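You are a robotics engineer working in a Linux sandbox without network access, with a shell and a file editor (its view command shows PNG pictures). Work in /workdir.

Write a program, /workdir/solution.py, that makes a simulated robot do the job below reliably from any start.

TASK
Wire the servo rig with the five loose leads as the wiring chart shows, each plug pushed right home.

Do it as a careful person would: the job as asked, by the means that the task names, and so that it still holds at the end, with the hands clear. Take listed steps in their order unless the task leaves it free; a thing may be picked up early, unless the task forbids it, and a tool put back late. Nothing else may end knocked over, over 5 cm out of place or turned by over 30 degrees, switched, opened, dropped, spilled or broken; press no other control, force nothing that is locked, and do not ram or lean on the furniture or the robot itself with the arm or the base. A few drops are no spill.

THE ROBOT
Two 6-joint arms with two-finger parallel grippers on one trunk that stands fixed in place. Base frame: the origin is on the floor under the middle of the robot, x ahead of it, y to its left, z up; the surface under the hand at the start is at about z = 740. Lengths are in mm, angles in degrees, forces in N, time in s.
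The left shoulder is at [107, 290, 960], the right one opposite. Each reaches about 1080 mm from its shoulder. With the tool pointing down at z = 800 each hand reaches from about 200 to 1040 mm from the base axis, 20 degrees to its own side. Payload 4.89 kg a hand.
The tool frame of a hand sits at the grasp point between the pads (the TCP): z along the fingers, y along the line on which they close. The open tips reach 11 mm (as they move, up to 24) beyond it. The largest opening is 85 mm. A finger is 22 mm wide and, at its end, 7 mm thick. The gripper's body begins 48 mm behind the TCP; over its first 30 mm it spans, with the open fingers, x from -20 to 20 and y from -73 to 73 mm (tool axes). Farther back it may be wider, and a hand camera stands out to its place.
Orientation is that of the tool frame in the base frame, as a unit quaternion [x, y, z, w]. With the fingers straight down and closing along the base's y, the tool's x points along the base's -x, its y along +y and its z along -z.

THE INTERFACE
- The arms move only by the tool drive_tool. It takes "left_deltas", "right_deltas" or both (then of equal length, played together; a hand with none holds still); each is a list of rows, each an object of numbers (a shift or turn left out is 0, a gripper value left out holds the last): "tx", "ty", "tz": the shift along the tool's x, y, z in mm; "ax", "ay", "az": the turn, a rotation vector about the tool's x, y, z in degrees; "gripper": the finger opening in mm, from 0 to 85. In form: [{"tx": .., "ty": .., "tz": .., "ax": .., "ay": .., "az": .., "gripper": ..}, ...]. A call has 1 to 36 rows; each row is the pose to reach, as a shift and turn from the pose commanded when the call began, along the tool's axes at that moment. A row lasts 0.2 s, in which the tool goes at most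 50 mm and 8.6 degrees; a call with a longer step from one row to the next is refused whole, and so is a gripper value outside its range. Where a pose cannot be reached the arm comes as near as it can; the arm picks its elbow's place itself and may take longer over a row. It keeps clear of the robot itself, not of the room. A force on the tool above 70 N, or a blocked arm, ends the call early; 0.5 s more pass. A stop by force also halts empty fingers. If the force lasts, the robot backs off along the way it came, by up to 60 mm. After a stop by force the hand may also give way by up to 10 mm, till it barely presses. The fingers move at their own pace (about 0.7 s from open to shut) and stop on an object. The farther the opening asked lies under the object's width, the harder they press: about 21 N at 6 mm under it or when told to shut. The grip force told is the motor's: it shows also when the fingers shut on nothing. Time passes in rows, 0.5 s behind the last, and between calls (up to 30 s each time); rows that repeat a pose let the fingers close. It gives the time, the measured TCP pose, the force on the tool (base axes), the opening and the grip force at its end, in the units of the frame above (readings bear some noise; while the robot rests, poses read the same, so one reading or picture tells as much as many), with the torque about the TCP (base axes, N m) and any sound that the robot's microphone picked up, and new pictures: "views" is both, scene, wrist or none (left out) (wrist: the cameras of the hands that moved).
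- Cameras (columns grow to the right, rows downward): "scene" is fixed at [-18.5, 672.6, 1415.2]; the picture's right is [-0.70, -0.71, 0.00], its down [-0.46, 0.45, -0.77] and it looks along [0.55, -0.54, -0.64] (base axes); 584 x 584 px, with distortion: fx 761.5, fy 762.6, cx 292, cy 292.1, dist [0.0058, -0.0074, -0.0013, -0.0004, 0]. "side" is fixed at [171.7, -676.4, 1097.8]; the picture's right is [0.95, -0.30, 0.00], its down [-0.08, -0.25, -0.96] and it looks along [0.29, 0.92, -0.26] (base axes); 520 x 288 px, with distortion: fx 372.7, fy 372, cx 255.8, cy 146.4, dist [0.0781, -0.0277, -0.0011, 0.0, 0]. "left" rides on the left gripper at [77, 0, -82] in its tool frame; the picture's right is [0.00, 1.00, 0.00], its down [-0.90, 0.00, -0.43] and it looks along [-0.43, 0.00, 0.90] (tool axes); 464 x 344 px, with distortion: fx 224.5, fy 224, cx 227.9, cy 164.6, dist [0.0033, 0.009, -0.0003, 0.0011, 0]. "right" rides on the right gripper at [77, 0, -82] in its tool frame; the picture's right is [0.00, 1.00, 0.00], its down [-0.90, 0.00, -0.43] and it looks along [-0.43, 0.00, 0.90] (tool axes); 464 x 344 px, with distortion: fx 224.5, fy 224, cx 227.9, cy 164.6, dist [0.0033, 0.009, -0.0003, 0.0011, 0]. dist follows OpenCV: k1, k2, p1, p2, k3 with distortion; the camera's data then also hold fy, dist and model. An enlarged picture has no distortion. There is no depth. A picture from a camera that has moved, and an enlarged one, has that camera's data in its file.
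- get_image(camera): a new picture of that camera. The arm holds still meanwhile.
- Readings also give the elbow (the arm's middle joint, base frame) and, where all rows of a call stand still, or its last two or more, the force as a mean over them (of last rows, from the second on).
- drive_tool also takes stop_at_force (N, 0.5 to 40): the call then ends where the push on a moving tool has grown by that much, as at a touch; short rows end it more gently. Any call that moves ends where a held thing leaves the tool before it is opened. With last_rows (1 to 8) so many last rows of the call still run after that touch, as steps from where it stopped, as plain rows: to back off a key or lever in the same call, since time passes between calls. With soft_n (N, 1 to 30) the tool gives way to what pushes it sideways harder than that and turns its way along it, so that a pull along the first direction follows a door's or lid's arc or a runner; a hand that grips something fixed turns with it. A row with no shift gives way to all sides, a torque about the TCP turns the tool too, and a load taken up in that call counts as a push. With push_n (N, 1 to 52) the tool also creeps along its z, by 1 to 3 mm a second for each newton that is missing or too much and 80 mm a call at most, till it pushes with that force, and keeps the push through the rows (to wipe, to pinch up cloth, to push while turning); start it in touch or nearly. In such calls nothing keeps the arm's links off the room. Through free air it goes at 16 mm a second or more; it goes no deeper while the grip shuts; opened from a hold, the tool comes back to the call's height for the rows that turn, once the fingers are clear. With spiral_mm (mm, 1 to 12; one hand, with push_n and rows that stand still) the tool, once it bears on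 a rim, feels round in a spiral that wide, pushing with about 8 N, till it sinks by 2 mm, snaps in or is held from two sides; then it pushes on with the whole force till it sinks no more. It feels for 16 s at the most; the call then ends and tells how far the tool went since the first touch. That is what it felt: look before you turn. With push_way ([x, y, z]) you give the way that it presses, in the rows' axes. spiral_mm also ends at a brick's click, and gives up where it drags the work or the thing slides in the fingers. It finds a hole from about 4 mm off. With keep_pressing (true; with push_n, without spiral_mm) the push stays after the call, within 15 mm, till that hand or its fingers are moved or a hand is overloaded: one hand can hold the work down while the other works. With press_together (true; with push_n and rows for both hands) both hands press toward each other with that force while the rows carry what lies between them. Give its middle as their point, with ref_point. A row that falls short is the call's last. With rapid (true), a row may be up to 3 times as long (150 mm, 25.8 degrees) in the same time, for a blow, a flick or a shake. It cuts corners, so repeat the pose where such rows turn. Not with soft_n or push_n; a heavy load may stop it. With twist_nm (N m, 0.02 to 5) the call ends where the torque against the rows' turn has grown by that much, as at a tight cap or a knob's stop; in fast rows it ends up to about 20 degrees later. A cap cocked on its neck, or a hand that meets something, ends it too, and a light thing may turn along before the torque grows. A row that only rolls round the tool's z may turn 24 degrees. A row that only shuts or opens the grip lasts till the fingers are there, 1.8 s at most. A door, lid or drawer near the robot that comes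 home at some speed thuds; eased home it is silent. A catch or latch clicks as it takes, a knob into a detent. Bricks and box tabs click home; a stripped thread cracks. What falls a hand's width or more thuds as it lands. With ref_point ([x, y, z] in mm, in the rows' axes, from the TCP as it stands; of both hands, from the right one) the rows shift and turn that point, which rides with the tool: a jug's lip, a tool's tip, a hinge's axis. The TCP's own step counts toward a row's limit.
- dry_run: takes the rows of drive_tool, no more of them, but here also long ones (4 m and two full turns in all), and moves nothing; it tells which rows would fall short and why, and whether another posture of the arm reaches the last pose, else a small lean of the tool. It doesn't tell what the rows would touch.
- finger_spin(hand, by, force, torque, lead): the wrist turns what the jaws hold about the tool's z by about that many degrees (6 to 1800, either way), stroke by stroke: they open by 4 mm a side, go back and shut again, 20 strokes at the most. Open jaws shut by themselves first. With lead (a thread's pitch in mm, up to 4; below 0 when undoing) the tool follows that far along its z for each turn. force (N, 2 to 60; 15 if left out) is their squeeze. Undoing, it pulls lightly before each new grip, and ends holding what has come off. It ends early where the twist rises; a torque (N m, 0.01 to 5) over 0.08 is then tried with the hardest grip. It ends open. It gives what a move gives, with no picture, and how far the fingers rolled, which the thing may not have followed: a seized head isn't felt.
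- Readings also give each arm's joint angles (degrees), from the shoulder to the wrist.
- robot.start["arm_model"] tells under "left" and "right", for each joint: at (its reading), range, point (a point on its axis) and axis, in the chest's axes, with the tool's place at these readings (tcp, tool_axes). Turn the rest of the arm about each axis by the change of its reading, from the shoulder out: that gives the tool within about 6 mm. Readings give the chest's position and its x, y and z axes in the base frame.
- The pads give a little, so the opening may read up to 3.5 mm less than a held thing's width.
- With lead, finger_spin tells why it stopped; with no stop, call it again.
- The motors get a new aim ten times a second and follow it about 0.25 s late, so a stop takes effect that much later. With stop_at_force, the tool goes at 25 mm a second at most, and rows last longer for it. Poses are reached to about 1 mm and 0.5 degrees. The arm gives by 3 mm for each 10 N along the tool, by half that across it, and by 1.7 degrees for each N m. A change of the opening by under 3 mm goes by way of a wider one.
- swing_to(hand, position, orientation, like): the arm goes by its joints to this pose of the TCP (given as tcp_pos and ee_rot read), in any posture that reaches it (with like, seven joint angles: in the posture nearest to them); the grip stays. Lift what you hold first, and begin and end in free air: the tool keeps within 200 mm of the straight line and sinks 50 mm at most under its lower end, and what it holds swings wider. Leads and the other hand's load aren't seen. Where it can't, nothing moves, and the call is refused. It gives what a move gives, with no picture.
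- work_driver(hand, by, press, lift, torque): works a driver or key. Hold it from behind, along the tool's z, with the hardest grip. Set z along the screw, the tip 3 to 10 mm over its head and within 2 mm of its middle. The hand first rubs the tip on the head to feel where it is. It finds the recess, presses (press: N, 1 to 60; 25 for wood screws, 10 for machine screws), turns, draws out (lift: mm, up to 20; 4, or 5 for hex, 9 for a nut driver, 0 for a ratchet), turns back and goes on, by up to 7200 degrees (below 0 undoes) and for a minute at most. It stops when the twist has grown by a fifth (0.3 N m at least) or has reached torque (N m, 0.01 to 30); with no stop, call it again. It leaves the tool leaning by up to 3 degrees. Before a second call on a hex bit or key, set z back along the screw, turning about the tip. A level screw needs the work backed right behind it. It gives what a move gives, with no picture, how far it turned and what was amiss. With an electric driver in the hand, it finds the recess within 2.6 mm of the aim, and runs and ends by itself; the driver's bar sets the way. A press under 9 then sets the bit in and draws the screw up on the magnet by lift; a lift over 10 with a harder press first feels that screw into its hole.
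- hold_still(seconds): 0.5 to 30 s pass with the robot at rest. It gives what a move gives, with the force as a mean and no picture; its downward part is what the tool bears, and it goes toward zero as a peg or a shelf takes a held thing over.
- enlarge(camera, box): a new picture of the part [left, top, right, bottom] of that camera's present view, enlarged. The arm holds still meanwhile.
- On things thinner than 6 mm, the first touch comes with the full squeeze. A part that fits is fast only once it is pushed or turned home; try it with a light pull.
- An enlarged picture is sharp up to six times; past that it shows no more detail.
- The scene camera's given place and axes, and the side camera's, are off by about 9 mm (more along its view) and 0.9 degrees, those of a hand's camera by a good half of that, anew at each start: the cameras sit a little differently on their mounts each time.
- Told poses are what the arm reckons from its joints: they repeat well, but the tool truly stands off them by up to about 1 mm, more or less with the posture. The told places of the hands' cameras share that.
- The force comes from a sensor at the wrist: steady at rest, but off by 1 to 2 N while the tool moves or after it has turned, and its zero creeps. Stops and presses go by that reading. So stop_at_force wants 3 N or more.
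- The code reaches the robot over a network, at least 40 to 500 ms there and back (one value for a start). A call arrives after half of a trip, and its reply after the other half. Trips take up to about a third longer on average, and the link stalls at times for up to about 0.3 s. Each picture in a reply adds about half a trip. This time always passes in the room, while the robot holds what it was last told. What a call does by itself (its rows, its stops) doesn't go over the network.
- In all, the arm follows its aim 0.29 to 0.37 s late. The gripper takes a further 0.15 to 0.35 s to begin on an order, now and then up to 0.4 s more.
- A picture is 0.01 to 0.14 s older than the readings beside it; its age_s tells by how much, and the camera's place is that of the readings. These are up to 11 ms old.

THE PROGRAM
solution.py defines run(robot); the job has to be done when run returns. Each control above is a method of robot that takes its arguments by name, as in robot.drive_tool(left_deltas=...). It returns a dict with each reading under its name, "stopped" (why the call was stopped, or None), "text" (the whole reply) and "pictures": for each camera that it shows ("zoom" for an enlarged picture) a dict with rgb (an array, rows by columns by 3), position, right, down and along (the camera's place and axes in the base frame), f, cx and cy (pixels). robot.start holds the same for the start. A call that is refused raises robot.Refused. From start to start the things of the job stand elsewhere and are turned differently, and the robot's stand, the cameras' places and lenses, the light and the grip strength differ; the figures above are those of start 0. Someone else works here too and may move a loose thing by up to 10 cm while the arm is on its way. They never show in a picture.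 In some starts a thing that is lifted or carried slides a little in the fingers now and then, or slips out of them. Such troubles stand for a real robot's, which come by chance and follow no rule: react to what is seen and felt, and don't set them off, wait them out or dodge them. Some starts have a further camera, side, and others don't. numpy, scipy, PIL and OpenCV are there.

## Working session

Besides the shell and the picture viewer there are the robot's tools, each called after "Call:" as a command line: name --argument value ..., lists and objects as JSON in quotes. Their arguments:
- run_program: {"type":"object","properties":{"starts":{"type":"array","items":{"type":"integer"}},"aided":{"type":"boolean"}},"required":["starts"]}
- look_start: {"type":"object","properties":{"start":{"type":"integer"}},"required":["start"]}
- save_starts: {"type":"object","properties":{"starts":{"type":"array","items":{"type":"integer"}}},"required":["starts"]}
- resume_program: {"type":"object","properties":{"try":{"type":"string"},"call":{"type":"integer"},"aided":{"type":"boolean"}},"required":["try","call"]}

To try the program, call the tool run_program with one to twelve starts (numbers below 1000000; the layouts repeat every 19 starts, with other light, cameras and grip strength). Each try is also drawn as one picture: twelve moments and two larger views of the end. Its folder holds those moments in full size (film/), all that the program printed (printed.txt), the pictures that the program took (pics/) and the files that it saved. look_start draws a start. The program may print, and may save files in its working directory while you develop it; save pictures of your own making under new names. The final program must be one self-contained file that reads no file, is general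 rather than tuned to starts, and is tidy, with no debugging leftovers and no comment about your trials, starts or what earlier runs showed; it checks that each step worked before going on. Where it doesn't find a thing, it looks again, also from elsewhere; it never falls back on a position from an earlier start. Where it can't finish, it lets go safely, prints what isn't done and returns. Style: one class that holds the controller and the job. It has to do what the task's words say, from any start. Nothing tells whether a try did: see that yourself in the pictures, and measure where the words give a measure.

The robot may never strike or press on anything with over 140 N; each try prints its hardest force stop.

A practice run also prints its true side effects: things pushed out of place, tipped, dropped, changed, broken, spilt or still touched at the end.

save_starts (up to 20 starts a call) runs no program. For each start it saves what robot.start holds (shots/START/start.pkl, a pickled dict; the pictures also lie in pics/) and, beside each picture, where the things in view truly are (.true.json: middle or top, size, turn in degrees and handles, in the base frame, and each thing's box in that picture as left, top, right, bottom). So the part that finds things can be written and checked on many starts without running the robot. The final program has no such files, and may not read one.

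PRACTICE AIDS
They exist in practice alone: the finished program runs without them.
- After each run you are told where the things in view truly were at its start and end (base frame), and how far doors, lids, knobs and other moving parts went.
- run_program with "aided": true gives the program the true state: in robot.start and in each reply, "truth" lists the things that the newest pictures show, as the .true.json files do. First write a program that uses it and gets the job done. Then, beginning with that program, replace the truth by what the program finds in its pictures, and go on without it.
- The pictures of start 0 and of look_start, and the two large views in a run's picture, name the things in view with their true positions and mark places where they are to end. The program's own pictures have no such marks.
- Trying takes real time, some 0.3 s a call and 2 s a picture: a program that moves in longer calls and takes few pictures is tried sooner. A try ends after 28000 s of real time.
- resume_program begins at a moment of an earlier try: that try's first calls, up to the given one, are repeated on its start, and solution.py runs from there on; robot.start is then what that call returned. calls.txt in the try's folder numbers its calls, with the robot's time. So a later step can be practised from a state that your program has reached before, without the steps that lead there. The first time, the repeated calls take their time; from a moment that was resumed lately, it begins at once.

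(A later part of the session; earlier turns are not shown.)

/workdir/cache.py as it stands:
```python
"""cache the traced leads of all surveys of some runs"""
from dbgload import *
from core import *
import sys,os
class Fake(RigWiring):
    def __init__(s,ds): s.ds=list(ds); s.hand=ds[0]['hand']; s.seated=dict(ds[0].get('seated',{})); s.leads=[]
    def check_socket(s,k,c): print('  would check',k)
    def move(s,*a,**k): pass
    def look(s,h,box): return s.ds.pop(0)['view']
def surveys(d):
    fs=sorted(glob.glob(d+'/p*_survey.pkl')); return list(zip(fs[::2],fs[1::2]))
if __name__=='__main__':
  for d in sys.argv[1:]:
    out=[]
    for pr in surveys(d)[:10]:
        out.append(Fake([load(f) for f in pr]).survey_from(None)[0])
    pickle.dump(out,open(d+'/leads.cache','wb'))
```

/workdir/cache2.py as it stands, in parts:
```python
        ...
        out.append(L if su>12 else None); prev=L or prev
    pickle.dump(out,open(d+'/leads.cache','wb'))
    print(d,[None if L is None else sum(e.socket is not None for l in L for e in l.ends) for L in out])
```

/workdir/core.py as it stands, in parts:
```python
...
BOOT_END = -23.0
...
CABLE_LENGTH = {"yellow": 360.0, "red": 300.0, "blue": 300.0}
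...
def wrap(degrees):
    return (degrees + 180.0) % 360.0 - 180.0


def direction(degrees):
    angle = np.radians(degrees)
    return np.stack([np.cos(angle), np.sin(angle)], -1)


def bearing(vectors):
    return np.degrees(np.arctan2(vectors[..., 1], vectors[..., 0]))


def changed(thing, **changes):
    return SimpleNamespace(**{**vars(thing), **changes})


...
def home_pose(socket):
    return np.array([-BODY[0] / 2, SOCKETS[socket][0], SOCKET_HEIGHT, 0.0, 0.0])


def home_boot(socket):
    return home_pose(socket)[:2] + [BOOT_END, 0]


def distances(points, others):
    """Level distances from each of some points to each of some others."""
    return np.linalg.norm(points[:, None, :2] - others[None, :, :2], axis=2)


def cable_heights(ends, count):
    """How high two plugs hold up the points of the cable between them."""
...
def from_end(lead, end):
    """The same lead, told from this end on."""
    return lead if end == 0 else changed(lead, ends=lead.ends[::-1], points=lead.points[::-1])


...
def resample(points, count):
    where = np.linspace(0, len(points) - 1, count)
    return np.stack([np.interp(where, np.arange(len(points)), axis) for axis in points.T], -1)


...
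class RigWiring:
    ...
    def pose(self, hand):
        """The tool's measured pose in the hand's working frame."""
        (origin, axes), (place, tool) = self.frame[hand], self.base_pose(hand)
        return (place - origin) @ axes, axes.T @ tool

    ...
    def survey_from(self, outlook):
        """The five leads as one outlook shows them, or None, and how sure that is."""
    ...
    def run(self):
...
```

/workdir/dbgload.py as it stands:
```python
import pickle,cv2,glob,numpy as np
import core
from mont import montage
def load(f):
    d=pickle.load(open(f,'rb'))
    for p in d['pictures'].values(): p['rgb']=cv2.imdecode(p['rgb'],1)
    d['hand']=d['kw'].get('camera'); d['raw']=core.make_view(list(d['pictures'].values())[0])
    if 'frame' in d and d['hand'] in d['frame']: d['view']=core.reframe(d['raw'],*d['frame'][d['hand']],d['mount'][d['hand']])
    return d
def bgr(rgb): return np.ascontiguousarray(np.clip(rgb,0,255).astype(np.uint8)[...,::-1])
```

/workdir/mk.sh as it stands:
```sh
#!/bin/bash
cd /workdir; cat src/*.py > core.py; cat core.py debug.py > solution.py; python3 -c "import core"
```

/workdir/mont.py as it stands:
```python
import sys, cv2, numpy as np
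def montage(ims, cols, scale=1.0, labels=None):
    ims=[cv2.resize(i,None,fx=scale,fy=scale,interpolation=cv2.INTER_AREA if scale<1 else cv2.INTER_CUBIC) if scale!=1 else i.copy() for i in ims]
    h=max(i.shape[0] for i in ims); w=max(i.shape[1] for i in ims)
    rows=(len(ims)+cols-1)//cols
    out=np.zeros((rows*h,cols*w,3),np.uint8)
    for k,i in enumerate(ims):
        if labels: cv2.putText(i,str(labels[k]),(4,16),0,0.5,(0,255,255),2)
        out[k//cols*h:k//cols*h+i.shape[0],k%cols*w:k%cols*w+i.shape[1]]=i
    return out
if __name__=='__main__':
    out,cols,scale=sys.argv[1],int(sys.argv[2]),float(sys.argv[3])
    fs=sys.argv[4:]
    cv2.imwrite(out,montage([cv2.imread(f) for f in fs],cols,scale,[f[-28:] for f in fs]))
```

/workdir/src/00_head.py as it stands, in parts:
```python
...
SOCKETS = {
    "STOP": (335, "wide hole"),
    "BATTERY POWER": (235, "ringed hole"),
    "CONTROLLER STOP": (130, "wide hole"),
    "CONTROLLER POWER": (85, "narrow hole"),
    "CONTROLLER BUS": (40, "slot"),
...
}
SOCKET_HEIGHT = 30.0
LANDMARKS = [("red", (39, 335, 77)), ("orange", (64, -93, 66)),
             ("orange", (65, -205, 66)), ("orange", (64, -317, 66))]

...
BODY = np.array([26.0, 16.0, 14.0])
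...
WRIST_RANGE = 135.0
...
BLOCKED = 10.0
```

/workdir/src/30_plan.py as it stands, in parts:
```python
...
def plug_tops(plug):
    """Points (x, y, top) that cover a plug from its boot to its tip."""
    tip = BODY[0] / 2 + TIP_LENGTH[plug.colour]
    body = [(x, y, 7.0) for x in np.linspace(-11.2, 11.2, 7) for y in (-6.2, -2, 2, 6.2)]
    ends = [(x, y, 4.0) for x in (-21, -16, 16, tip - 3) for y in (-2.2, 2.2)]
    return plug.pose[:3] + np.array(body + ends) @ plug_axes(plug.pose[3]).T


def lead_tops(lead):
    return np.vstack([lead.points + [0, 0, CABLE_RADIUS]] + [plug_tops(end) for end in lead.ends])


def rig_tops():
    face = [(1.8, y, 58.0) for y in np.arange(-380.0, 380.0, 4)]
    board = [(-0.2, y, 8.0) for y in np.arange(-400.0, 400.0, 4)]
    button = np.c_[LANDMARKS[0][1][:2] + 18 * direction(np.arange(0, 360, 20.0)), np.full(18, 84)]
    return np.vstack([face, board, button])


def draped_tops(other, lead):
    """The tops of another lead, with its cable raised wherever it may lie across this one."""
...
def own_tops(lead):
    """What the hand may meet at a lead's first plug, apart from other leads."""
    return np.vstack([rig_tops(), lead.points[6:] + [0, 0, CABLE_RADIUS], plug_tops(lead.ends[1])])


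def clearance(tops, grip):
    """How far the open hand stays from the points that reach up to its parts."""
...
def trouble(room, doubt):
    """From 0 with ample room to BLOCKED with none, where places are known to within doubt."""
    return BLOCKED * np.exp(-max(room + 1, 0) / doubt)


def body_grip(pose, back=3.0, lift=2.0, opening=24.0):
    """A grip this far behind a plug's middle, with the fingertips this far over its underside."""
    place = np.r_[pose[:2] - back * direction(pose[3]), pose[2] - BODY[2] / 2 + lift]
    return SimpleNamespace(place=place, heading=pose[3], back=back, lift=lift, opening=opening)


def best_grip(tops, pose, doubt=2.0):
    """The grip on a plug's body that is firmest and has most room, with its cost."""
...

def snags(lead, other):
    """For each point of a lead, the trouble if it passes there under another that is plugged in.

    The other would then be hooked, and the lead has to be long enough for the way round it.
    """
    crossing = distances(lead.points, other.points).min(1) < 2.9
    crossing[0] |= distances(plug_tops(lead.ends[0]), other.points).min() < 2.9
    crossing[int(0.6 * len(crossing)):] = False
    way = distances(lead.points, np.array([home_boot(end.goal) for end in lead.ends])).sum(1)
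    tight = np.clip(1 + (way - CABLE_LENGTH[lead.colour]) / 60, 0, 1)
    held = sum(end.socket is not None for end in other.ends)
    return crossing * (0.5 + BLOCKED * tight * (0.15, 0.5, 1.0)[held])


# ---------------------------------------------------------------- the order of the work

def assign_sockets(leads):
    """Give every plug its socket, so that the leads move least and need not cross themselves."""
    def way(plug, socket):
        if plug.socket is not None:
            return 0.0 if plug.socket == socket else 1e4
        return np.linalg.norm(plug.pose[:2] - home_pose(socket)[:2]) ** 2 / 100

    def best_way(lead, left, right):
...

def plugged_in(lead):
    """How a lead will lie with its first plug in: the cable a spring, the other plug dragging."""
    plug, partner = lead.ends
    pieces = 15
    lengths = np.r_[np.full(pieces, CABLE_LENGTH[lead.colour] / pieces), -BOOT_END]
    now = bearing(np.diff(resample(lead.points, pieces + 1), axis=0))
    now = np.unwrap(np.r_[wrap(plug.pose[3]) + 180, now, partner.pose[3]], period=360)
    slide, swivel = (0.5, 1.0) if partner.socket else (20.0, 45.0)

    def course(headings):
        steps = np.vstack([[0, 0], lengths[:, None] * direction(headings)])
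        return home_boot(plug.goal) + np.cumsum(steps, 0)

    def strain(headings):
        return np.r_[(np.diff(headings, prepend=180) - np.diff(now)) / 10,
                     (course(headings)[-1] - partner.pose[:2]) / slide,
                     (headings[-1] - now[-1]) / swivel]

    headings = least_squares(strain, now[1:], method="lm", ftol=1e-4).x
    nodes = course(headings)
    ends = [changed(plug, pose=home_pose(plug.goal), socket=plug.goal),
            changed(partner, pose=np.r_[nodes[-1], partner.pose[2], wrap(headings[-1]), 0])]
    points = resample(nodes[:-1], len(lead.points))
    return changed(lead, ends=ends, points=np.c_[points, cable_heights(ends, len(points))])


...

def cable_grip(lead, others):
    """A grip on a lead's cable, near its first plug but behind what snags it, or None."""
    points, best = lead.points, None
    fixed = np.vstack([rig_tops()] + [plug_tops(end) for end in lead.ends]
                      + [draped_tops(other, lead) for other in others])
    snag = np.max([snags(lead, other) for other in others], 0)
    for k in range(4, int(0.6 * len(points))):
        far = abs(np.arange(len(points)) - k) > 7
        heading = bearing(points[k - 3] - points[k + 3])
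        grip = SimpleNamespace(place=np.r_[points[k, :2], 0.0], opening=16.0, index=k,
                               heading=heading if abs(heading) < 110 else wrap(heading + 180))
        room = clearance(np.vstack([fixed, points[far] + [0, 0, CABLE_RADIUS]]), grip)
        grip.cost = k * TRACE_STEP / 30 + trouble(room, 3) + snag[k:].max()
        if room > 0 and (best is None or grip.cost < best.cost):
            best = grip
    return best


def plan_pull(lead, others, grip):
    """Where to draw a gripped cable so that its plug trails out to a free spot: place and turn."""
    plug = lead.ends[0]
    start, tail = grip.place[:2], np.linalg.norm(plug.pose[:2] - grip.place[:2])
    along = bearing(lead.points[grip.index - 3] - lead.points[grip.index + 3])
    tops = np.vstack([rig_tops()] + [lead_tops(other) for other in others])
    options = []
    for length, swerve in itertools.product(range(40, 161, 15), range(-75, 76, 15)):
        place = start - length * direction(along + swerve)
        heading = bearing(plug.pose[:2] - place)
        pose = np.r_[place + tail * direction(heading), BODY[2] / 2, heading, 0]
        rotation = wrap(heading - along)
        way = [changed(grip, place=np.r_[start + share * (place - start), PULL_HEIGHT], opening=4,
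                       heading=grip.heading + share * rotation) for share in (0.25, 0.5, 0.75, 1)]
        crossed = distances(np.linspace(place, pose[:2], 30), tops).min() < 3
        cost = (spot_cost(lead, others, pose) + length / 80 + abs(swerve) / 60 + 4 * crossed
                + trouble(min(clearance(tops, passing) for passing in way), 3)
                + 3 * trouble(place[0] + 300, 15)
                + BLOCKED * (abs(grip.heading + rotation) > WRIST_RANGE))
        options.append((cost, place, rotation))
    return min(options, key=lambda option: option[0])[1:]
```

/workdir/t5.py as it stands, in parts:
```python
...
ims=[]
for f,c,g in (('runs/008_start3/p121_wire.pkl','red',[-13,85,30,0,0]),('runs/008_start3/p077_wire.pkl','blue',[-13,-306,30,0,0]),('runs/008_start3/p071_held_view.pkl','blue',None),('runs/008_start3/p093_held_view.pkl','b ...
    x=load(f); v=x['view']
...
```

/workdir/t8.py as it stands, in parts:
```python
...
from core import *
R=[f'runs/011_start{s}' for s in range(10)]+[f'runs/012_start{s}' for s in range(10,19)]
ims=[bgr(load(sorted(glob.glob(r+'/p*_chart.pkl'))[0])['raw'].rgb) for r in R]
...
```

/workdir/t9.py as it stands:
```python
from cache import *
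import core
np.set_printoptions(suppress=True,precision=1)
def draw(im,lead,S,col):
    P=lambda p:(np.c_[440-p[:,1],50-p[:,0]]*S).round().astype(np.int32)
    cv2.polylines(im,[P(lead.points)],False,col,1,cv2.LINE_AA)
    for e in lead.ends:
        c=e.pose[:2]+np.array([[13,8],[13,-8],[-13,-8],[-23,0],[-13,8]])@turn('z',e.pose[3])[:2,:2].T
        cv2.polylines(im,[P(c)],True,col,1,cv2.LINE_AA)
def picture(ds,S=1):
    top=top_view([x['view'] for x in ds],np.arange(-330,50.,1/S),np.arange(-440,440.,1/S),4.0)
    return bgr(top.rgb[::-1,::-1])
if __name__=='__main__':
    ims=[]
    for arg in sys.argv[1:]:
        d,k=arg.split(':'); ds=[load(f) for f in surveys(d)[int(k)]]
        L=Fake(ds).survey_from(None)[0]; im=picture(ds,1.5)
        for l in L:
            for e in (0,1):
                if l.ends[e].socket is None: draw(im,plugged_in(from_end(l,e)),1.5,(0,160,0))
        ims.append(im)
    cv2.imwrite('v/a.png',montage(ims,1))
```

```bash
cd /workdir && export OMP_NUM_THREADS=1 OPENBLAS_NUM_THREADS=1 && cat > fitm.py <<'E'
from dbgload import *
import core; from core import *
import sys
np.set_printoptions(suppress=True,precision=1)
cases=[]
for d in glob.glob('runs/010*')+['runs/008_start1','runs/008_start3']:
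    S=pickle.load(open(d+'/leads.cache','rb'))
    for k,(A,B) in enumerate(zip(S,S[1:])):
        if not A or not B: continue
        sa={e.socket for l in A for e in l.ends}; new=[(l,k) for l in B for k,e in enumerate(l.ends) if e.socket not in sa]
        if len(new)!=1: continue
        lb=from_end(*new[0]); g=lb.ends[0].socket
        c=[from_end(l,k) for l in A for k,e in enumerate(l.ends) if e.goal==g]
        if c[0].ends[1].socket==lb.ends[1].socket: cases.append((c[0],lb,d[5:]+':%d'%k))
def model(lead,v):
    memory,slide0,swivel0,drag,start=v
    plug, partner = lead.ends
    pieces = 15
    lengths = np.r_[np.full(pieces, CABLE_LENGTH[lead.colour] / pieces), -BOOT_END]
    old=resample(lead.points, pieces + 1)[:,:2]
    now = bearing(np.diff(old, axis=0))
    now = np.unwrap(np.r_[wrap(plug.pose[3]) + 180, now, partner.pose[3]], period=360)
    slide, swivel = (0.5, 1.0) if partner.socket else (slide0, swivel0)
    w=np.clip(np.arange(pieces+1)/pieces/start,0,1)[:,None]**2/drag
    def course(headings):
        steps = np.vstack([[0, 0], lengths[:, None] * direction(headings)])
        return home_boot(plug.goal) + np.cumsum(steps, 0)
    def strain(headings):
        c=course(headings)
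        return np.r_[(np.diff(headings, prepend=180) - memory*np.diff(now)) / 10,
                     (c[-1] - partner.pose[:2]) / slide, ((c[:-1]-old)*w).ravel(),
                     (headings[-1] - now[-1]) / swivel]
    headings = least_squares(strain, now[1:], method="lm", ftol=1e-4).x
    nodes = course(headings)
    ends = [changed(plug, pose=home_pose(plug.goal), socket=plug.goal),
            changed(partner, pose=np.r_[nodes[-1], partner.pose[2], wrap(headings[-1]), 0])]
    points = resample(nodes[:-1], len(lead.points))
    return changed(lead, ends=ends, points=np.c_[points, cable_heights(ends, len(points))])
def err(v,show=False):
    E=[]
    for a,b,name in cases:
        p=model(a,v); e=distances(resample(b.points,30),p.points).min(1)
        dp=p.ends[1].pose-b.ends[1].pose
        E.append(np.sqrt((e**2).mean()+0.5*(dp[:2]**2).sum()+0.05*wrap(dp[3])**2))
        if show and E[-1]>9: print(name,a.ends[0].goal,'cable',round(e.max()),'partner moved',(b.ends[1].pose-a.ends[1].pose)[[0,1,3]],'err',dp[[0,1,3]])
    return np.mean(E)
from scipy.optimize import minimize
print(len(cases),err([1,20,45,1e6,0.5],True))
f=lambda x:[x[0],*np.exp(x[1:4]),0.5]
r=minimize(lambda x:err(f(x)),[0.8,np.log(25),np.log(45),np.log(150)],method='Nelder-Mead',options=dict(maxfev=90,initial_simplex=np.array([0.8,np.log(25),np.log(45),np.log(150)])+np.vstack([np.zeros(4),np.diag([-0.3,0.5,0.5,-0.6])])))
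v=f(r.x); print(v,err(v,True))
E
time python3 fitm.py
```

```text
010_start5:3 CONTROLLER STOP cable 14 partner moved [ 0.1  0.3 -1.5] err [22.4 13.1  4.4]
010_start16:2 SHOULDER OUT cable 22 partner moved [ 33.8 -44.8 -91.1] err [-21.7  14.9  -6.7]
010_start16:5 STOP cable 28 partner moved [-15.8  15.9 -56.4] err [11.5 21.4 -5.4]
010_start16:7 CONTROLLER BUS cable 26 partner moved [17.5 -7.1 62.6] err [ 4.  -1.1  7.3]
010_start10:0 ELBOW IN cable 14 partner moved [ 1.4  1.7 -1.4] err [20.2 18.8  4.7]
010_start10:4 BATTERY POWER cable 16 partner moved [55.8  0.8 74.8] err [-22.5  14.3  16.1]
010_start10:5 STOP cable 16 partner moved [ -8.   14.3 -84.4] err [-0.3 21.3 11. ]
010_start10:9 SHOULDER IN cable 15 partner moved [ 17.1 -32.9  58.1] err [  1.1  -3.9 -12.9]
010_start2:0 WRIST IN cable 14 partner moved [ 2.1 -3.5 20.4] err [ -7.2 -13.4   4.4]
010_start2:1 CONTROLLER BUS cable 12 partner moved [ 0.1 -0.5  5.2] err [14.1 -8.   1.2]
010_start2:3 BATTERY POWER cable 26 partner moved [ 26.3 -10.7  54.4] err [ 8.4 26.  17.7]
010_start2:4 SHOULDER OUT cable 11 partner moved [  7.4 -15.2 -32.5] err [ 8.8  6.6 -2.2]
010_start12:2 WRIST IN cable 24 partner moved [ 3.5  0.7 22.6] err [ 5.1 -4.9 18. ]
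010_start12:4 SHOULDER OUT cable 21 partner moved [ -4.8 -22.2 -50.6] err [16.8 16.6  3.6]
010_start12:6 CONTROLLER STOP cable 23 partner moved [ 1.7  0.3 -0.9] err [16.7 12.7 21.5]
010_start12:8 STOP cable 22 partner moved [0. 0. 0.] err [ 0.   0.  -0.3]
010_start0:4 CONTROLLER STOP cable 13 partner moved [ 0.5  2.2 -8.2] err [19.6 14.6  2.4]
010_start0:8 STOP cable 38 partner moved [0. 0. 0.] err [ 0.   0.  -0.3]
008_start1:3 WRIST IN cable 20 partner moved [-26.8 -51.8  33.2] err [14.4 11.7  3.1]
008_start3:8 STOP cable 65 partner moved [ 35.  -32.7 -62.2] err [-32.2  61.5  11.3]
67 9.68121878910562
010_start5:3 CONTROLLER STOP cable 11 partner moved [ 0.1  0.3 -1.5] err [17.2  9.8  3.2]
010_start16:2 SHOULDER OUT cable 23 partner moved [ 33.8 -44.8 -91.1] err [-22.3  12.8   0.8]
010_start16:4 BATTERY POWER cable 15 partner moved [10.2 -6.9 58.5] err [  6.7   3.1 -11.1]
010_start16:5 STOP cable 21 partner moved [-15.8  15.9 -56.4] err [13.8  9.3 -5.4]
010_start16:7 CONTROLLER BUS cable 19 partner moved [17.5 -7.1 62.6] err [-2.6  4.9  4.8]
010_start10:0 ELBOW IN cable 9 partner moved [ 1.4  1.7 -1.4] err [14.5 14.8  5.7]
010_start10:2 ELBOW OUT cable 11 partner moved [  8.    2.3 -50.6] err [ 7.4 -5.9  5.1]
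010_start10:4 BATTERY POWER cable 18 partner moved [55.8  0.8 74.8] err [-23.9  14.8   7.4]
010_start10:5 STOP cable 17 partner moved [ -8.   14.3 -84.4] err [ 4.5  8.  12.5]
010_start10:9 SHOULDER IN cable 16 partner moved [ 17.1 -32.9  58.1] err [ -3.    6.  -11.3]
010_start2:1 CONTROLLER BUS cable 7 partner moved [ 0.1 -0.5  5.2] err [10.1 -6.  -0.7]
010_start2:3 BATTERY POWER cable 10 partner moved [ 26.3 -10.7  54.4] err [ 6.7 23.1  8.3]
010_start12:2 WRIST IN cable 19 partner moved [ 3.5  0.7 22.6] err [ 4.6 -1.  16. ]
010_start12:4 SHOULDER OUT cable 18 partner moved [ -4.8 -22.2 -50.6] err [16.8 14.8  7.4]
010_start12:6 CONTROLLER STOP cable 18 partner moved [ 1.7  0.3 -0.9] err [14.7 10.  16.5]
010_start12:8 STOP cable 21 partner moved [0. 0. 0.] err [ 0.   0.  -0.2]
010_start0:0 WRIST IN cable 14 partner moved [ 7.9  1.6 39.8] err [ 5.8  7.  -2.2]
010_start0:4 CONTROLLER STOP cable 11 partner moved [ 0.5  2.2 -8.2] err [13.5 10.5  4. ]
010_start0:8 STOP cable 37 partner moved [0. 0. 0.] err [ 0.   0.  -0.3]
008_start1:3 WRIST IN cable 32 partner moved [-26.8 -51.8  33.2] err [16.8 22.6  0.7]
008_start3:3 CONTROLLER POWER cable 12 partner moved [-16.7 -36.9  62.7] err [12.9 15.6 -2.7]
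008_start3:8 STOP cable 57 partner moved [ 35.  -32.7 -62.2] err [-32.6  51.4  12.1]
[np.float64(1.0129469662294148), np.float64(16.52171261546396), np.float64(39.115784976460965), np.float64(159.08209039039613), 0.5] 8.613962722531236
real	0m53.731s
user	0m53.514s
sys	0m0.101s
```

```bash
cd /workdir && for s in 2 10 12; do echo == $s; grep -vE "ranked|hover|down \[|width 16|push -|^  grip" runs/010_start$s/printed.txt | sed 's/np.float64//g' | awk '{printf "%s |", $0; if ($1=="check"||$1=="lay"||$1=="width") printf "\n"}' | tr -s ' ' | cut -c1-190; done; cat tr.py; python3 tr.py runs/010_start2 -124 | tail -12
```

```text
== 2
calibrated right True |calibrated left True |67 plug_in WRIST IN [ -22. -206. 7. 8. 0.] | slide -0.1 | push 6.5 [ 0.4 -0.1 0.1] [-19.3 0.5 5.2] heard: snap | check WRIST IN 0.4 |
99 plug_in CONTROLLER BUS [-34. 48. 7. -15. 0.] | slide 0.1 | push 6.5 [0.1 0.3 0. ] [-19.1 -3. 4. ] heard: snap | check CONTROLLER BUS 0.5 |
140 plug_in SHOULDER IN [-52. -20. 7. -10. 0.] | slide 0.1 | push 6.5 [ 0.4 0.3 -0.1] [-20.8 -3.7 6.9] heard: snap | check SHOULDER IN 0.5 |
192 plug_in BATTERY POWER [-114. 332. 7. 8. 0.] | slide 0.4 | push 6.5 [ 0.6 -0.4 0.4] [-20.1 3.6 8.1] heard: snap | check BATTERY POWER 0.2 |
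235 plug_in SHOULDER OUT [ -96. -119. 7. 10. 0.] | slide -0.1 | push 6.5 [ 0.4 0.4 -0.1] [-20.9 -1.4 4.9] heard: snap | check SHOULDER OUT 0.5 |
266 plug_in ELBOW IN [ -77. -203. 7. -22. 0.] | slide 0.2 | push 6.5 [0.4 0.3 0.2] [-18.3 -2.7 4.9] heard: snap | check ELBOW IN 0.5 |
304 plug_in ELBOW OUT [ -34. -143. 7. 40. 0.] | slide 0.5 | push 6.5 [0.3 0.3 0.4] [-22.2 -1.2 5.8] heard: snap | check ELBOW OUT 0.4 |
352 draw_out CONTROLLER POWER [-78. 252. 7. 64. 0.] | pull 6 [-99. 209. 0.] 59 to [-134. 189.] -11 | width 2.9 |
374 plug_in CONTROLLER POWER [-53. 194. 7. 10. 0.] | slide 0.1 | push 6.5 [ 0.5 -0.2 -0. ] [-18.8 -0.9 4. ] heard: snap | check CONTROLLER POWER 0.6 |
411 plug_in STOP [-38. 269. 7. -12. 0.] | slide -0.5 | push 6.5 [0.9 0. 0.1] [-19.2 1.4 5.4] heard: snap | check STOP 0.7 |
450 plug_in CONTROLLER STOP [-57. 162. 7. -19. 0.] | slide 0.3 | push 6.5 [ 0.4 -0.2 0.2] [-21.9 1. 6.6] heard: snap | check CONTROLLER STOP 0.6 |
seated 10 set() |
== 10
calibrated right True |calibrated left True |70 plug_in ELBOW IN [ -65. -201. 7. 19. 0.] | width 15.8 |
 slide 0.3 | push 6.5 [0.9 0.3 0.1] [-18.1 -2.2 5.4] heard: snap | check ELBOW IN 0.0 |
102 plug_in SHOULDER OUT [ -87. -133. 7. 17. 0.] | width 15.8 |
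 slide 0.2 | push 6.5 [0.5 0.3 0.3] [-18.9 -3.2 5. ] heard: snap | check SHOULDER OUT 0.0 |
141 plug_in ELBOW OUT [-101. -264. 7. 33. 0.] | width 15.8 |
 slide -0.1 | push 6.5 [0.5 0.5 0.1] [-18.6 -2.5 7.6] heard: snap | check ELBOW OUT 0.4 |
183 plug_in WRIST IN [ -53. -320. 7. -18. 0.] | width 15.8 |
 slide 0.4 | push 6.5 [0.5 0.2 0.1] [-19.7 -0.5 2.7] heard: snap | check WRIST IN 0.2 |
235 plug_in BATTERY POWER [-114. 338. 7. -3. 0.] | width 15.8 |
 slide 0.0 | push 6.5 [ 0.3 0.4 -0.3] [-20. 0.9 4.8] heard: snap | check BATTERY POWER 0.3 |
269 plug_in STOP [-84. 140. 7. 31. 0.] | width 15.8 |
 slide 0.8 | push 6.5 [0.2 0.2 0.1] [-20.2 2. 4.9] heard: snap | check STOP 0.5 |
310 draw_out CONTROLLER STOP [-34. 60. 7. -53. 0.] | pull 5 [-62. 96. 0.] -49 to [-108. 127.] 7 | width 2.9 |
341 plug_in CONTROLLER STOP [-75. 96. 7. -50. 0.] | width 15.8 |
 slide 0.0 | push 6.5 [ 0.4 0.6 -0. ] [-19.7 4.1 4.8] heard: snap | check CONTROLLER STOP 0.8 |
388 plug_in CONTROLLER BUS [-159. 123. 7. 17. 0.] | width 15.8 |
 slide -1.7 | lay down at [-195. 160. 7. 11. 0.] |
425 plug_in SHOULDER IN [-121. 122. 7. 31. 0.] | width 15.8 |
 slide 0.2 | push 6.5 [0.9 0.2 0.3] [-18. -1.1 5.1] heard: snap | check SHOULDER IN 0.1 |
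465 plug_in CONTROLLER BUS [-173. 133. 7. 89. 0.] | width 15.8 |
 slide 0.0 | push 6.5 [0.3 0.2 0.1] [-17.9 -4.3 9.4] heard: snap | check CONTROLLER BUS 0.0 |
514 draw_out CONTROLLER POWER [-59. 271. 7. 73. 0.] | pull 11 [-81. 208. 0.] 66 to [-146. 62.] 1 | width 3.6 |
 check CONTROLLER STOP inf |
546 plug_in CONTROLLER POWER [-119. 213. 7. 106. 0.] | width 15.8 |
 slide -2.3 | lay down at [-95. 145. 7. -27. 0.] |
588 plug_in CONTROLLER POWER [-107. 168. 7. 22. 0.] | width 15.8 |
 slide 0.3 | push 6.5 [0.4 0.2 0.3] [-17.7 3.7 4.1] heard: snap | check CONTROLLER POWER 0.3 |
625 draw_out CONTROLLER STOP [-135. 13. 7. -81. 0.] | pull 6 [-144. 61. 0.] -76 to [-207. 174.] 10 | width 3.2 |
656 draw_out CONTROLLER STOP [-187. 131. 7. -67. 0.] | pull 5 [-206. 173. 0.] -62 to [-225. 208.] -2 | width 2.9 |
681 plug_in CONTROLLER STOP [-205. 166. 7. -66. 0.] | width 15.8 |
 slide -0.1 | push 6.5 [ 0.5 0.6 -0.2] [-20.3 0.9 3.1] heard: snap | check CONTROLLER STOP 0.5 |
seated 10 set() |
== 12
calibrated right True |calibrated left True |64 plug_in CONTROLLER BUS [-129. 49. 7. 5. 0.] | slide 0.3 | push 6.5 [0.7 0.2 0. ] [-19. -2.1 3.8] heard: snap | check CONTROLLER BUS 0.3 |
95 plug_in SHOULDER IN [-104. -45. 7. -42. 0.] | slide -0.1 | push 6.5 [ 0.5 0.5 -0.3] [-18.9 -0.3 2.1] heard: snap | check SHOULDER IN 0.3 |
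129 plug_in WRIST IN [ -87. -234. 7. 3. 0.] | slide 0.2 | push 6.5 [-0.3 -0. -0.1] [-24. -1.3 6.5] heard: snap | check WRIST IN 1.0 |
163 plug_in ELBOW OUT [ -87. -164. 7. 26. 0.] | slide 0.3 | push 6.5 [-0. 0.2 0. ] [-20.5 -2.9 7.1] heard: snap | check ELBOW OUT 0.8 |
198 plug_in SHOULDER OUT [-131. -130. 7. 23. 0.] | slide 0.1 | push 6.5 [ 0.5 -0.1 0. ] [-21.9 0.9 6.3] heard: snap | check SHOULDER OUT 0.7 |
233 plug_in ELBOW IN [ -92. -247. 7. -37. 0.] | slide 0.2 | push 6.5 [0. 0.2 0.6] [-21.3 1.7 3.6] heard: snap | check ELBOW IN 0.5 |
274 plug_in CONTROLLER STOP [-121. 94. 7. -15. 0.] | slide 0.0 | push 6.5 [ 0.2 -0.4 0. ] [-20.2 2.5 5.5] heard: snap | check CONTROLLER STOP 0.8 |
304 plug_in CONTROLLER POWER [-59. 264. 7. 31. 0.] | slide 0.3 | push 6.5 [ 0.6 -0.1 0.2] [-19.2 0.2 5.3] heard: snap | check CONTROLLER POWER 0.8 |
340 plug_in STOP [-80. 208. 7. 6. 0.] | slide -0.2 | push 6.5 [ 0.3 -0.2 -0.1] [-21.2 0.3 4.8] heard: snap | check STOP 0.9 |
372 draw_out BATTERY POWER [-125. 319. 7. 87. 0.] | pull 41 [-147. 139. 0.] -61 to [-91. 38.] -22 | width 2.3 |
400 plug_in BATTERY POWER [-171. 214. 7. 102. 0.] | slide -0.5 | push 6.5 [ 0.9 -0. -0.4] [-18.8 0.1 5.2] heard: snap | check BATTERY POWER 0.6 |
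seated 10 set() |
from dbgload import *
from core import *
import sys
np.set_printoptions(suppress=True,precision=1)
d=sys.argv[1]; y=float(sys.argv[2])
for f in sorted(glob.glob(d+'/p*.pkl')):
    if 'calib' in f: continue
    x=load(f)
    T=[t for t in x.get('truth',[]) if 'plug' in t['name'] and abs(t['centre'][1]-y)<8 and t['centre'][2]>755]
    for t in T: print(f[-20:],t['centre'],t['yaw'],t['tilt'],x['reading'][x['hand']+'_tcp_pos'])
tart2/p236_hover.pkl [595.0, -124.0, 771.0] -90.0 86 [568.7, 369.7, 837.4]
241_seen_in_hand.pkl [595.0, -124.0, 771.0] -90.0 86 [569.0, 371.0, 766.0]
247_seen_in_hand.pkl [595.0, -124.0, 771.0] -90.0 86 [570.0, 435.1, 789.2]
254_check_socket.pkl [595.0, -124.0, 771.0] -90.0 86 [593.6, 435.2, 857.7]
art2/p256_survey.pkl [595.0, -124.0, 771.0] -90.0 86 [395.4, 101.3, 1137.6]
art2/p257_survey.pkl [595.0, -124.0, 771.0] -90.0 86 [395.4, 101.3, 1137.6]
tart2/p259_hover.pkl [595.0, -124.0, 771.0] -90.0 86 [549.8, 262.8, 837.1]
264_seen_in_hand.pkl [595.0, -124.0, 771.0] -90.0 86 [549.9, 262.4, 766.6]
269_seen_in_hand.pkl [595.0, -124.0, 771.0] -90.0 86 [569.9, 230.2, 789.5]
276_check_socket.pkl [595.0, -124.0, 771.0] -90.0 86 [593.9, 230.1, 857.9]
art2/p278_survey.pkl [595.0, -124.0, 771.0] -90.0 86 [395.5, 100.1, 1137.4]
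art2/p279_survey.pkl [595.0, -124.0, 771.0] -90.0 86 [395.5, 100.1, 1137.4]
```

```bash
cd /workdir && export OMP_NUM_THREADS=1 OPENBLAS_NUM_THREADS=1 && python3 - <<'E'
s=open('fitm.py').read()
s=s.replace("(c[-1] - partner.pose[:2]) / slide,","(c[-1] - partner.pose[:2]) / slide / (1 if partner.socket else (((c[-1] - partner.pose[:2])**2).sum()/400+0.02)**0.25),")
s=s.replace("print(len(cases),err([1,20,45,1e6,0.5],True))","").replace("E[-1]>9","E[-1]>12")
s=s.replace("f=lambda x:[x[0],*np.exp(x[1:4]),0.5]","f=lambda x:[x[0],*np.exp(x[1:4]),0.5]").replace("[0.8,np.log(25)","[1,np.log(13)")
open('fitm2.py','w').write(s)
E
time python3 fitm2.py
```

```text
010_start16:5 STOP cable 23 partner moved [-15.8  15.9 -56.4] err [12.7 10.8 -7.5]
010_start16:7 CONTROLLER BUS cable 18 partner moved [17.5 -7.1 62.6] err [-16.4   6.5  12.3]
010_start10:0 ELBOW IN cable 6 partner moved [ 1.4  1.7 -1.4] err [12.6 12.8  6.7]
010_start10:4 BATTERY POWER cable 20 partner moved [55.8  0.8 74.8] err [  2.4   7.2 -11.5]
010_start2:3 BATTERY POWER cable 11 partner moved [ 26.3 -10.7  54.4] err [24.  18.8 -3.2]
010_start2:4 SHOULDER OUT cable 16 partner moved [  7.4 -15.2 -32.5] err [-5.8 13.9 -4.7]
010_start12:2 WRIST IN cable 19 partner moved [ 3.5  0.7 22.6] err [-3.  -0.7 21. ]
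010_start12:4 SHOULDER OUT cable 20 partner moved [ -4.8 -22.2 -50.6] err [ 5.7 21.4  2.5]
010_start12:6 CONTROLLER STOP cable 27 partner moved [ 1.7  0.3 -0.9] err [ 0.3  1.3 19.9]
010_start0:2 ELBOW IN cable 16 partner moved [11.8 12.2 78. ] err [-11.2 -11.4   2.4]
010_start0:7 CONTROLLER POWER cable 9 partner moved [  0.4 -18.4  69.6] err [-0.4 16.4  1.2]
010_start0:8 STOP cable 37 partner moved [0. 0. 0.] err [ 0.   0.  -0.3]
008_start1:3 WRIST IN cable 21 partner moved [-26.8 -51.8  33.2] err [14.8 11.8  1.2]
008_start3:2 ELBOW IN cable 17 partner moved [11.1 16.6 65.4] err [-10.4 -14.9   3.6]
008_start3:3 CONTROLLER POWER cable 15 partner moved [-16.7 -36.9  62.7] err [13.  21.5  1.6]
008_start3:8 STOP cable 47 partner moved [ 35.  -32.7 -62.2] err [-34.8  36.6   5.5]
[np.float64(1.0225729353871353), np.float64(10.544780899633343), np.float64(47.34103977729117), np.float64(175.6178791472722), 0.5] 8.488694125622551
real	1m23.904s
user	1m23.720s
sys	0m0.056s
```

```bash
cd /workdir && cp -r src src_010 && python3 - <<'E'
s=open('src/30_plan.py').read()
a=s.index('def snags(lead, other):'); b=s.index('# ---------------------------------------------------------------- the order of the work')
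s=s[:a]+'''def snags(lead, other):
    """For each point of a lead, the trouble if it passes there under another that is plugged in.

    With its plugs on either side of the other's loop, it hooks that loop when it is lifted, and
    has to be long enough for the way round it.
    """
    crossing = distances(lead.points, other.points).min(1) < 2.9
    crossing[0] |= distances(plug_tops(lead.ends[0]), other.points).min() < 2.9
    crossing[int(0.6 * len(crossing)):] = False
    way = distances(lead.points, np.array([home_boot(end.goal) for end in lead.ends])).sum(1)
    tight = np.clip(1 + (way - CABLE_LENGTH[lead.colour]) / 60, 0, 1)
    loop = other.points[:, :2].astype(np.float32)
    inside = all(cv2.pointPolygonTest(loop, (min(end.pose[0], -45.0), end.pose[1]), True) > 10
                 for end in lead.ends)
    held = 0 if inside else sum(end.socket is not None for end in other.ends)
    return crossing * (0.5 + BLOCKED * tight * (0.15, 0.5, 1.0)[held])


def crosses_itself(lead):
    return np.triu(distances(lead.points, lead.points) < 2.9, 10).any()


'''+s[b:]
a=s.index('def plugged_in(lead):'); b=s.index('def cable_grip(lead, others):')
s=s[:a]+'''def moved(lead, pose, socket=None):
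    """How a lead will lie with its first plug at a pose: the cable is a spring that drags."""
    plug, partner = lead.ends
    pieces = 15
    lengths = np.r_[np.full(pieces, CABLE_LENGTH[lead.colour] / pieces), -BOOT_END]
    before = resample(lead.points, pieces + 1)[:, :2]
    now = np.r_[wrap(plug.pose[3]) + 180, bearing(np.diff(before, axis=0)), partner.pose[3]]
    now = np.unwrap(now, period=360)
    drag = np.minimum(np.linspace(0, 2, pieces + 1), 1)[:, None] ** 2 / 160
    slide, swivel = (0.5, 1.0) if partner.socket else (16.0, 40.0)

    def course(headings):
        steps = np.vstack([BOOT_END * direction(pose[3]), lengths[:, None] * direction(headings)])
        return pose[:2] + np.cumsum(steps, 0)

    def strain(headings):
        nodes = course(headings)
        return np.r_[(np.diff(headings, prepend=pose[3] + 180) - np.diff(now)) / 10,
                     (drag * (nodes[:-1] - before)).ravel(), (nodes[-1] - partner.pose[:2]) / slide,
                     (headings[-1] - now[-1]) / swivel]

    headings = least_squares(strain, now[1:], method="lm", ftol=1e-4).x
    nodes = course(headings)
    ends = [changed(plug, pose=pose, socket=socket),
            changed(partner, pose=np.r_[nodes[-1], partner.pose[2], wrap(headings[-1]), 0])]
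    points = resample(nodes[:-1], len(lead.points))
    return changed(lead, ends=ends, points=np.c_[points, cable_heights(ends, len(points))])


def plugged_in(lead, end):
    """How a lead will lie with this end in its socket."""
    goal = lead.ends[end].goal
    return from_end(moved(from_end(lead, end), home_pose(goal), goal), end)


def spot_cost(lead, tops, pose):
    """How bad a place this is for a lead's first plug, among things with these tops."""
    plug, partner = lead.ends
    span = np.linalg.norm(pose[:2] - partner.pose[:2]) / CABLE_LENGTH[lead.colour]
    margin = min(pose[0] - TABLE_EDGE - 30, 430 - abs(pose[1]))
    return (trouble(clearance(tops, body_grip(pose, opening=28)), 12) + 3 * trouble(margin, 15)
            + trouble(WRIST_RANGE - abs(wrap(pose[3])), 25) + 25 * max(0, 0.25 - span)
            + 40 * max(0, span - 0.75) + np.linalg.norm(pose[:2] - home_boot(plug.goal)) / 150)


def spot_tops(lead, others):
    """What a lead's first plug has to keep clear of, now and once the rig is wired."""
    return np.vstack([rig_tops(), plug_tops(lead.ends[1]), lead.wired]
                     + [np.vstack([lead_tops(other), other.wired]) for other in others])


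def free_spots(lead, others):
    """Poses on the table for a lead's first plug, well apart and the best first."""
    plug, partner = lead.ends
    side, tops = np.sign(SOCKETS[plug.goal][0] - SOCKETS[partner.goal][0]), spot_tops(lead, others)
    poses = [np.array([x, partner.pose[1] + side * gap, BODY[2] / 2, side * min(45, 0.3 * gap), 0])
             for x in range(-70, -230, -25) for gap in range(40, 221, 12)]
    spots = []
    for pose in sorted(poses, key=lambda pose: spot_cost(lead, tops, pose)):
        if all(np.linalg.norm(pose[:2] - spot[:2]) > 45 for spot in spots):
            spots.append(pose)
    return spots


def rank_steps(leads):
    """Possible steps as (cost, lead's index, end, spot), by the best order of work after each.

    With no spot, the step plugs that end in; with one, it lays the plug there to make way.
    A lead's stage is the set of its ends that will have been plugged in from now on.
    """
    layouts = list(leads)

    @functools.cache
    def shape(index, stage):
        return plugged_in(shape(index, stage - {max(stage)}), max(stage)) if stage else layouts[index]

    @functools.cache
    def alone(index, stage, end):
        lead, after = from_end(shape(index, stage), end), shape(index, stage | {end})
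        plug, partner = lead.ends
        dragged = np.linalg.norm(after.ends[1 - end].pose[:2] - partner.pose[:2])
        return (best_grip(own_tops(lead), plug.pose, 8.0 if stage else 2.0).cost + dragged / 40
                + trouble(WRIST_RANGE - abs(wrap(plug.pose[3])), 15) + 4 * crosses_itself(after))

    @functools.cache
    def beside(index, stage, end, other_index, other_stage):
        lead, other = from_end(shape(index, stage), end), shape(other_index, other_stage)
        doubt = 2.0 + 7.0 * bool(stage) + 7.0 * bool(other_stage)
        return (best_grip(draped_tops(other, lead), lead.ends[0].pose, doubt).cost
                + snags(lead, other).max())

    def among(state, place, end):
        return sum(beside(*state[place], end, *other) for other in state if other != state[place])

    def steps(state):
        for place, (index, stage) in enumerate(state):
            for end in (0, 1):
                if end not in stage and layouts[index].ends[end].socket is None:
                    after = state[:place] + ((index, stage | {end}),) + state[place + 1:]
                    begun = sum(sum(plug.socket is None for plug in shape(*pair).ends) == 1
                                for pair in after)
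                    cost = alone(index, stage, end) + among(state, place, end) + 0.3 * begun
                    yield cost + 0.95 * least(after), place, end, None

    @functools.cache
    def least(state):
        return min((step[0] for step in steps(state)), default=0.0)

    now = tuple((index, frozenset()) for index in range(len(leads)))
    ranked = list(steps(now))
    for place, end in itertools.product(range(len(leads)), (0, 1)):
        lead = from_end(leads[place], end)
        cost = 2.0 + among(now, place, end) + best_grip(own_tops(lead), lead.ends[0].pose).cost
        if cost < least(now) - 2 * (lead.ends[0].socket is not None):
            for spot in free_spots(lead, leads[:place] + leads[place + 1:])[:3]:
                layouts.append(from_end(moved(lead, spot), end))
                after = now[:place] + ((len(layouts) - 1, frozenset()),) + now[place + 1:]
                ranked.append((cost + least(after), place, end, spot))
    return ranked


# ---------------------------------------------------------------- freeing a plug

'''+s[b:]
s=s.replace('''    tops = np.vstack([rig_tops()] + [lead_tops(other) for other in others])
    options = []''','''    tops = np.vstack([rig_tops()] + [lead_tops(other) for other in others])
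    around, options = spot_tops(lead, others), []''').replace("cost = (spot_cost(lead, others, pose)","cost = (spot_cost(lead, around, pose)").replace("trouble(place[0] + 300, 15)","trouble(place[0] - TABLE_EDGE, 15)")
open('src/30_plan.py','w').write(s)
s=open('src/00_head.py').read()
s=s.replace('SOCKET_HEIGHT = 30.0\n','SOCKET_HEIGHT = 30.0\nTABLE_EDGE = -295.0\n')
open('src/00_head.py','w').write(s)
E
./mk.sh; cat > roll.py <<'E'
"""roll the planner out on its own model"""
from t9 import *
import time
R=[f'runs/011_start{s}' for s in range(10)]+[f'runs/012_start{s}' for s in range(10,19)]
COL={'red':(0,0,220),'yellow':(0,170,200),'blue':(220,80,0)}
def short(g): return g.replace('CONTROLLER ','C').replace('SHOULDER ','S').replace('ELBOW ','E').replace('WRIST ','W').replace('BATTERY POWER','BAT')
for s in eval(sys.argv[1]):
    L=pickle.load(open(R[s]+'/leads.cache','rb'))[0]
    out=[];T=0
    for k in range(16):
        assign_sockets(L)
        for l in L: l.wired=lead_tops(plugged_in(plugged_in(l,0),1))
        t=time.time(); st=rank_steps(L); T=max(T,time.time()-t)
        if not st: break
        c,i,e,spot=min(st,key=lambda x:x[0]); l=from_end(L[i],e); O=L[:i]+L[i+1:]
        g=best_grip(np.vstack([own_tops(l)]+[draped_tops(o,l) for o in O]),l.ends[0].pose); sn=max(snags(l,o).max() for o in O)
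        tag=short(l.ends[0].goal)+('' if spot is None else '>%d,%d'%tuple(spot[:2]))+('' if g.room>10 else '(r%d)'%g.room)+('' if sn<2.1 else '(s%d)'%sn)
        if k==0: tag='V%.0f '%c+tag
        L[i]=plugged_in(L[i],e) if spot is None else from_end(moved(l,spot),e)
        out.append(tag+'X'*int(crosses_itself(L[i])))
    print(s,' '.join(out),'t%.0f'%T,flush=True)
E
export OMP_NUM_THREADS=1 OPENBLAS_NUM_THREADS=1; (python3 roll.py "range(0,10)" > v/r1.txt 2>&1 & python3 roll.py "range(10,19)" > v/r2.txt 2>&1; wait); cat v/r1.txt v/r2.txt
```

```text
Still running in the background as job /tmp/bash_jobs.1000/57bc8ab90a3c (pid 3686).
```

```bash
cd /workdir; cat v/r1.txt v/r2.txt; top -bn1 | head -12
```

```text
0 V10 CPOWER>-220,211 WIN EOUT EIN SOUT BAT STOP CSTOP CPOWER CBUS SIN t12
1 V10 CPOWER>-220,279 STOP CSTOP CBUS SIN BAT CPOWER WIN EOUT SOUT EIN t13
2 V23 STOP>-195,202 EIN>-220,-254(r5) SOUT>-220,-57 EIN>-220,-169 WIN EOUT EIN SOUT CBUS SIN CSTOP CPOWER BAT STOP t13
3 V12 CPOWER>-195,268 BAT STOP SIN>-220,-36 CSTOP CPOWER SOUT EIN CBUS SIN EOUT WIN t13
4 V10 STOP>-195,146 EIN>-220,-212 EOUT WIN CPOWER BAT STOP CSTOP SIN CBUS SOUT EIN t10
5 V20 CPOWER>-195,267 EOUT>-220,-183(r6) CBUS>-195,28(r6) SOUT(r6) EIN WIN EOUT BAT STOP CSTOP CPOWER SIN CBUS t10
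6 V9 STOP>-195,192 EIN SOUT EOUT WIN CSTOP SIN CBUS CPOWER BAT STOP t9
7 V8 STOP>-220,251 EIN SOUT EOUT WIN CBUS SIN CSTOP CPOWER BAT STOP t9
8 V13 CPOWER>-195,192 SOUT>-195,-95 WIN EOUT EIN SOUT BAT STOP CPOWER CSTOP SIN CBUS t10
9 V11 CPOWER>-220,194 SOUT EIN EOUT WIN BAT STOP CSTOP CPOWER SIN CBUS t13
10 V14 STOP>-220,206 CSTOP>-195,154 EIN SOUT EOUT WIN SIN CBUS CPOWER BAT CSTOP STOP t12
11 V11 STOP>-195,135 CSTOP CPOWER BAT STOP WIN EOUT EIN SOUT(r6) SIN CBUS t10
12 V18 STOP>-220,313 EIN>-220,-288(r8) EOUT>-220,-128(r4) CBUS SIN SOUT EIN CSTOP CPOWER BAT STOP WIN>-145,-348 EOUT WIN t12
13 V10 CPOWER>-195,268 EIN SOUT EOUT WIN BAT STOP CSTOP(r9) CPOWER CBUS SIN t9
14 V8 STOP>-220,225 CSTOP CPOWER BAT STOP CBUS SIN SOUT EIN WIN EOUT t11
15 V12 STOP>-195,297(r7) EIN SOUT EOUT WIN BAT>-95,375 CSTOP SIN CBUS CPOWER BAT STOP t13
16 V13 CPOWER>-195,309 EOUT WIN SOUT EIN BAT STOP CSTOP(r8) SIN CBUS CPOWER t13
17 V9 STOP>-220,225 CSTOP CPOWER(r5) BAT STOP SIN CBUS SOUT EIN EOUT WIN t12
18 V8 STOP>-220,253 SOUT EIN EOUT WIN SIN(r8) CBUS CSTOP CPOWER BAT STOP t10
top - 00:38:21 up  4:37,  0 users,  load average: 1.08, 1.49, 1.16
Tasks: 79 total, 1 running, 78 sleep, 0 d-sleep, 0 stopped, 0 zombie
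%Cpu(s):  0.0 us,  0.0 sy,  0.0 ni,100.0 id,  0.0 wa,  0.0 hi,  0.0 si,  0.0 st 
MiB Mem :   3984.8 total,   3597.2 free,    322.6 used,    288.6 buff/cache     
MiB Swap:      0.0 total,      0.0 free,      0.0 used.   3662.2 avail Mem 

  PID USER      PR  NI    VIRT    RES    SHR S  %CPU  %MEM     TIME+ COMMAND
    1 root      10 -10   66276  13704  10204 S   0.0   0.3   0:51.05 process_a+
    2 root      20   0       0      0      0 S   0.0   0.0   0:00.00 kthreadd
    3 root      20   0       0      0      0 S   0.0   0.0   0:00.00 pool_work+
    4 root       0 -20       0      0      0 I   0.0   0.0   0:00.00 kworker/R+
    5 root       0 -20       0      0      0 I   0.0   0.0   0:00.00 kworker/R+
```

```bash
cd /workdir; export OMP_NUM_THREADS=1 OPENBLAS_NUM_THREADS=1; cat > prof.py <<'E'
from t9 import *
import cProfile,pstats
L=pickle.load(open('runs/011_start2/leads.cache','rb'))[0]
for l in L: l.wired=lead_tops(plugged_in(plugged_in(l,0),1))
cProfile.run('rank_steps(L)','v/p.prof'); pstats.Stats('v/p.prof').sort_stats('cumtime').print_stats('core',16)
ds=[load(f) for f in surveys('runs/011_start2')[0]]
cProfile.run('Fake(ds).survey_from(None)','v/p.prof'); pstats.Stats('v/p.prof').sort_stats('cumtime').print_stats('core',10)
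E
python3 prof.py 2>&1 | grep -E "core.py|seconds" | cut -c1-120
```

```text
         10906963 function calls (9603337 primitive calls) in 15.235 seconds
        1    0.001    0.001   15.864   15.864 /workdir/core.py:750(rank_steps)
190475/352    0.609    0.000   14.466    0.041 /workdir/core.py:780(steps)
 31744/41    0.029    0.000   14.422    0.352 /workdir/core.py:790(least)
190464/441    0.075    0.000   14.422    0.033 /workdir/core.py:792(<genexpr>)
   158740    0.092    0.000    9.951    0.000 /workdir/core.py:777(among)
   793700    0.430    0.000    9.626    0.000 /workdir/core.py:778(<genexpr>)
     4160    0.036    0.000    9.196    0.002 /workdir/core.py:770(beside)
    10677    1.199    0.000    3.518    0.000 /workdir/core.py:597(clearance)
     4310    0.157    0.000    3.480    0.001 /workdir/core.py:621(best_grip)
     4160    0.327    0.000    3.427    0.001 /workdir/core.py:582(draped_tops)
    16780    1.130    0.000    2.866    0.000 /workdir/core.py:535(distances)
     4160    0.174    0.000    2.338    0.001 /workdir/core.py:635(snags)
      135    0.009    0.000    2.272    0.017 /workdir/core.py:686(moved)
    21040    0.361    0.000    1.836    0.000 /workdir/core.py:563(plug_tops)
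  140/133    0.001    0.000    1.760    0.013 /workdir/core.py:758(shape)
      105    0.001    0.000    1.759    0.017 /workdir/core.py:715(plugged_in)
         324775 function calls (324574 primitive calls) in 6.445 seconds
        1    0.005    0.005    6.445    6.445 /workdir/core.py:996(survey_from)
        3    0.070    0.023    3.116    1.039 /workdir/core.py:402(find_plugs)
        3    0.005    0.002    3.099    1.033 /workdir/core.py:491(trace_leads)
        7    0.444    0.063    2.971    0.424 /workdir/core.py:442(follow_cable)
     1836    0.269    0.000    1.253    0.001 /workdir/core.py:458(<genexpr>)
     1224    0.157    0.000    0.984    0.001 /workdir/core.py:314(map_value)
       10    0.002    0.000    0.640    0.064 /workdir/core.py:348(fit_plug)
      513    0.004    0.000    0.551    0.001 /workdir/core.py:358(distance)
      513    0.092    0.000    0.522    0.001 /workdir/core.py:321(outline_distance)
      483    0.009    0.000    0.480    0.001 /workdir/core.py:378(misses)
```

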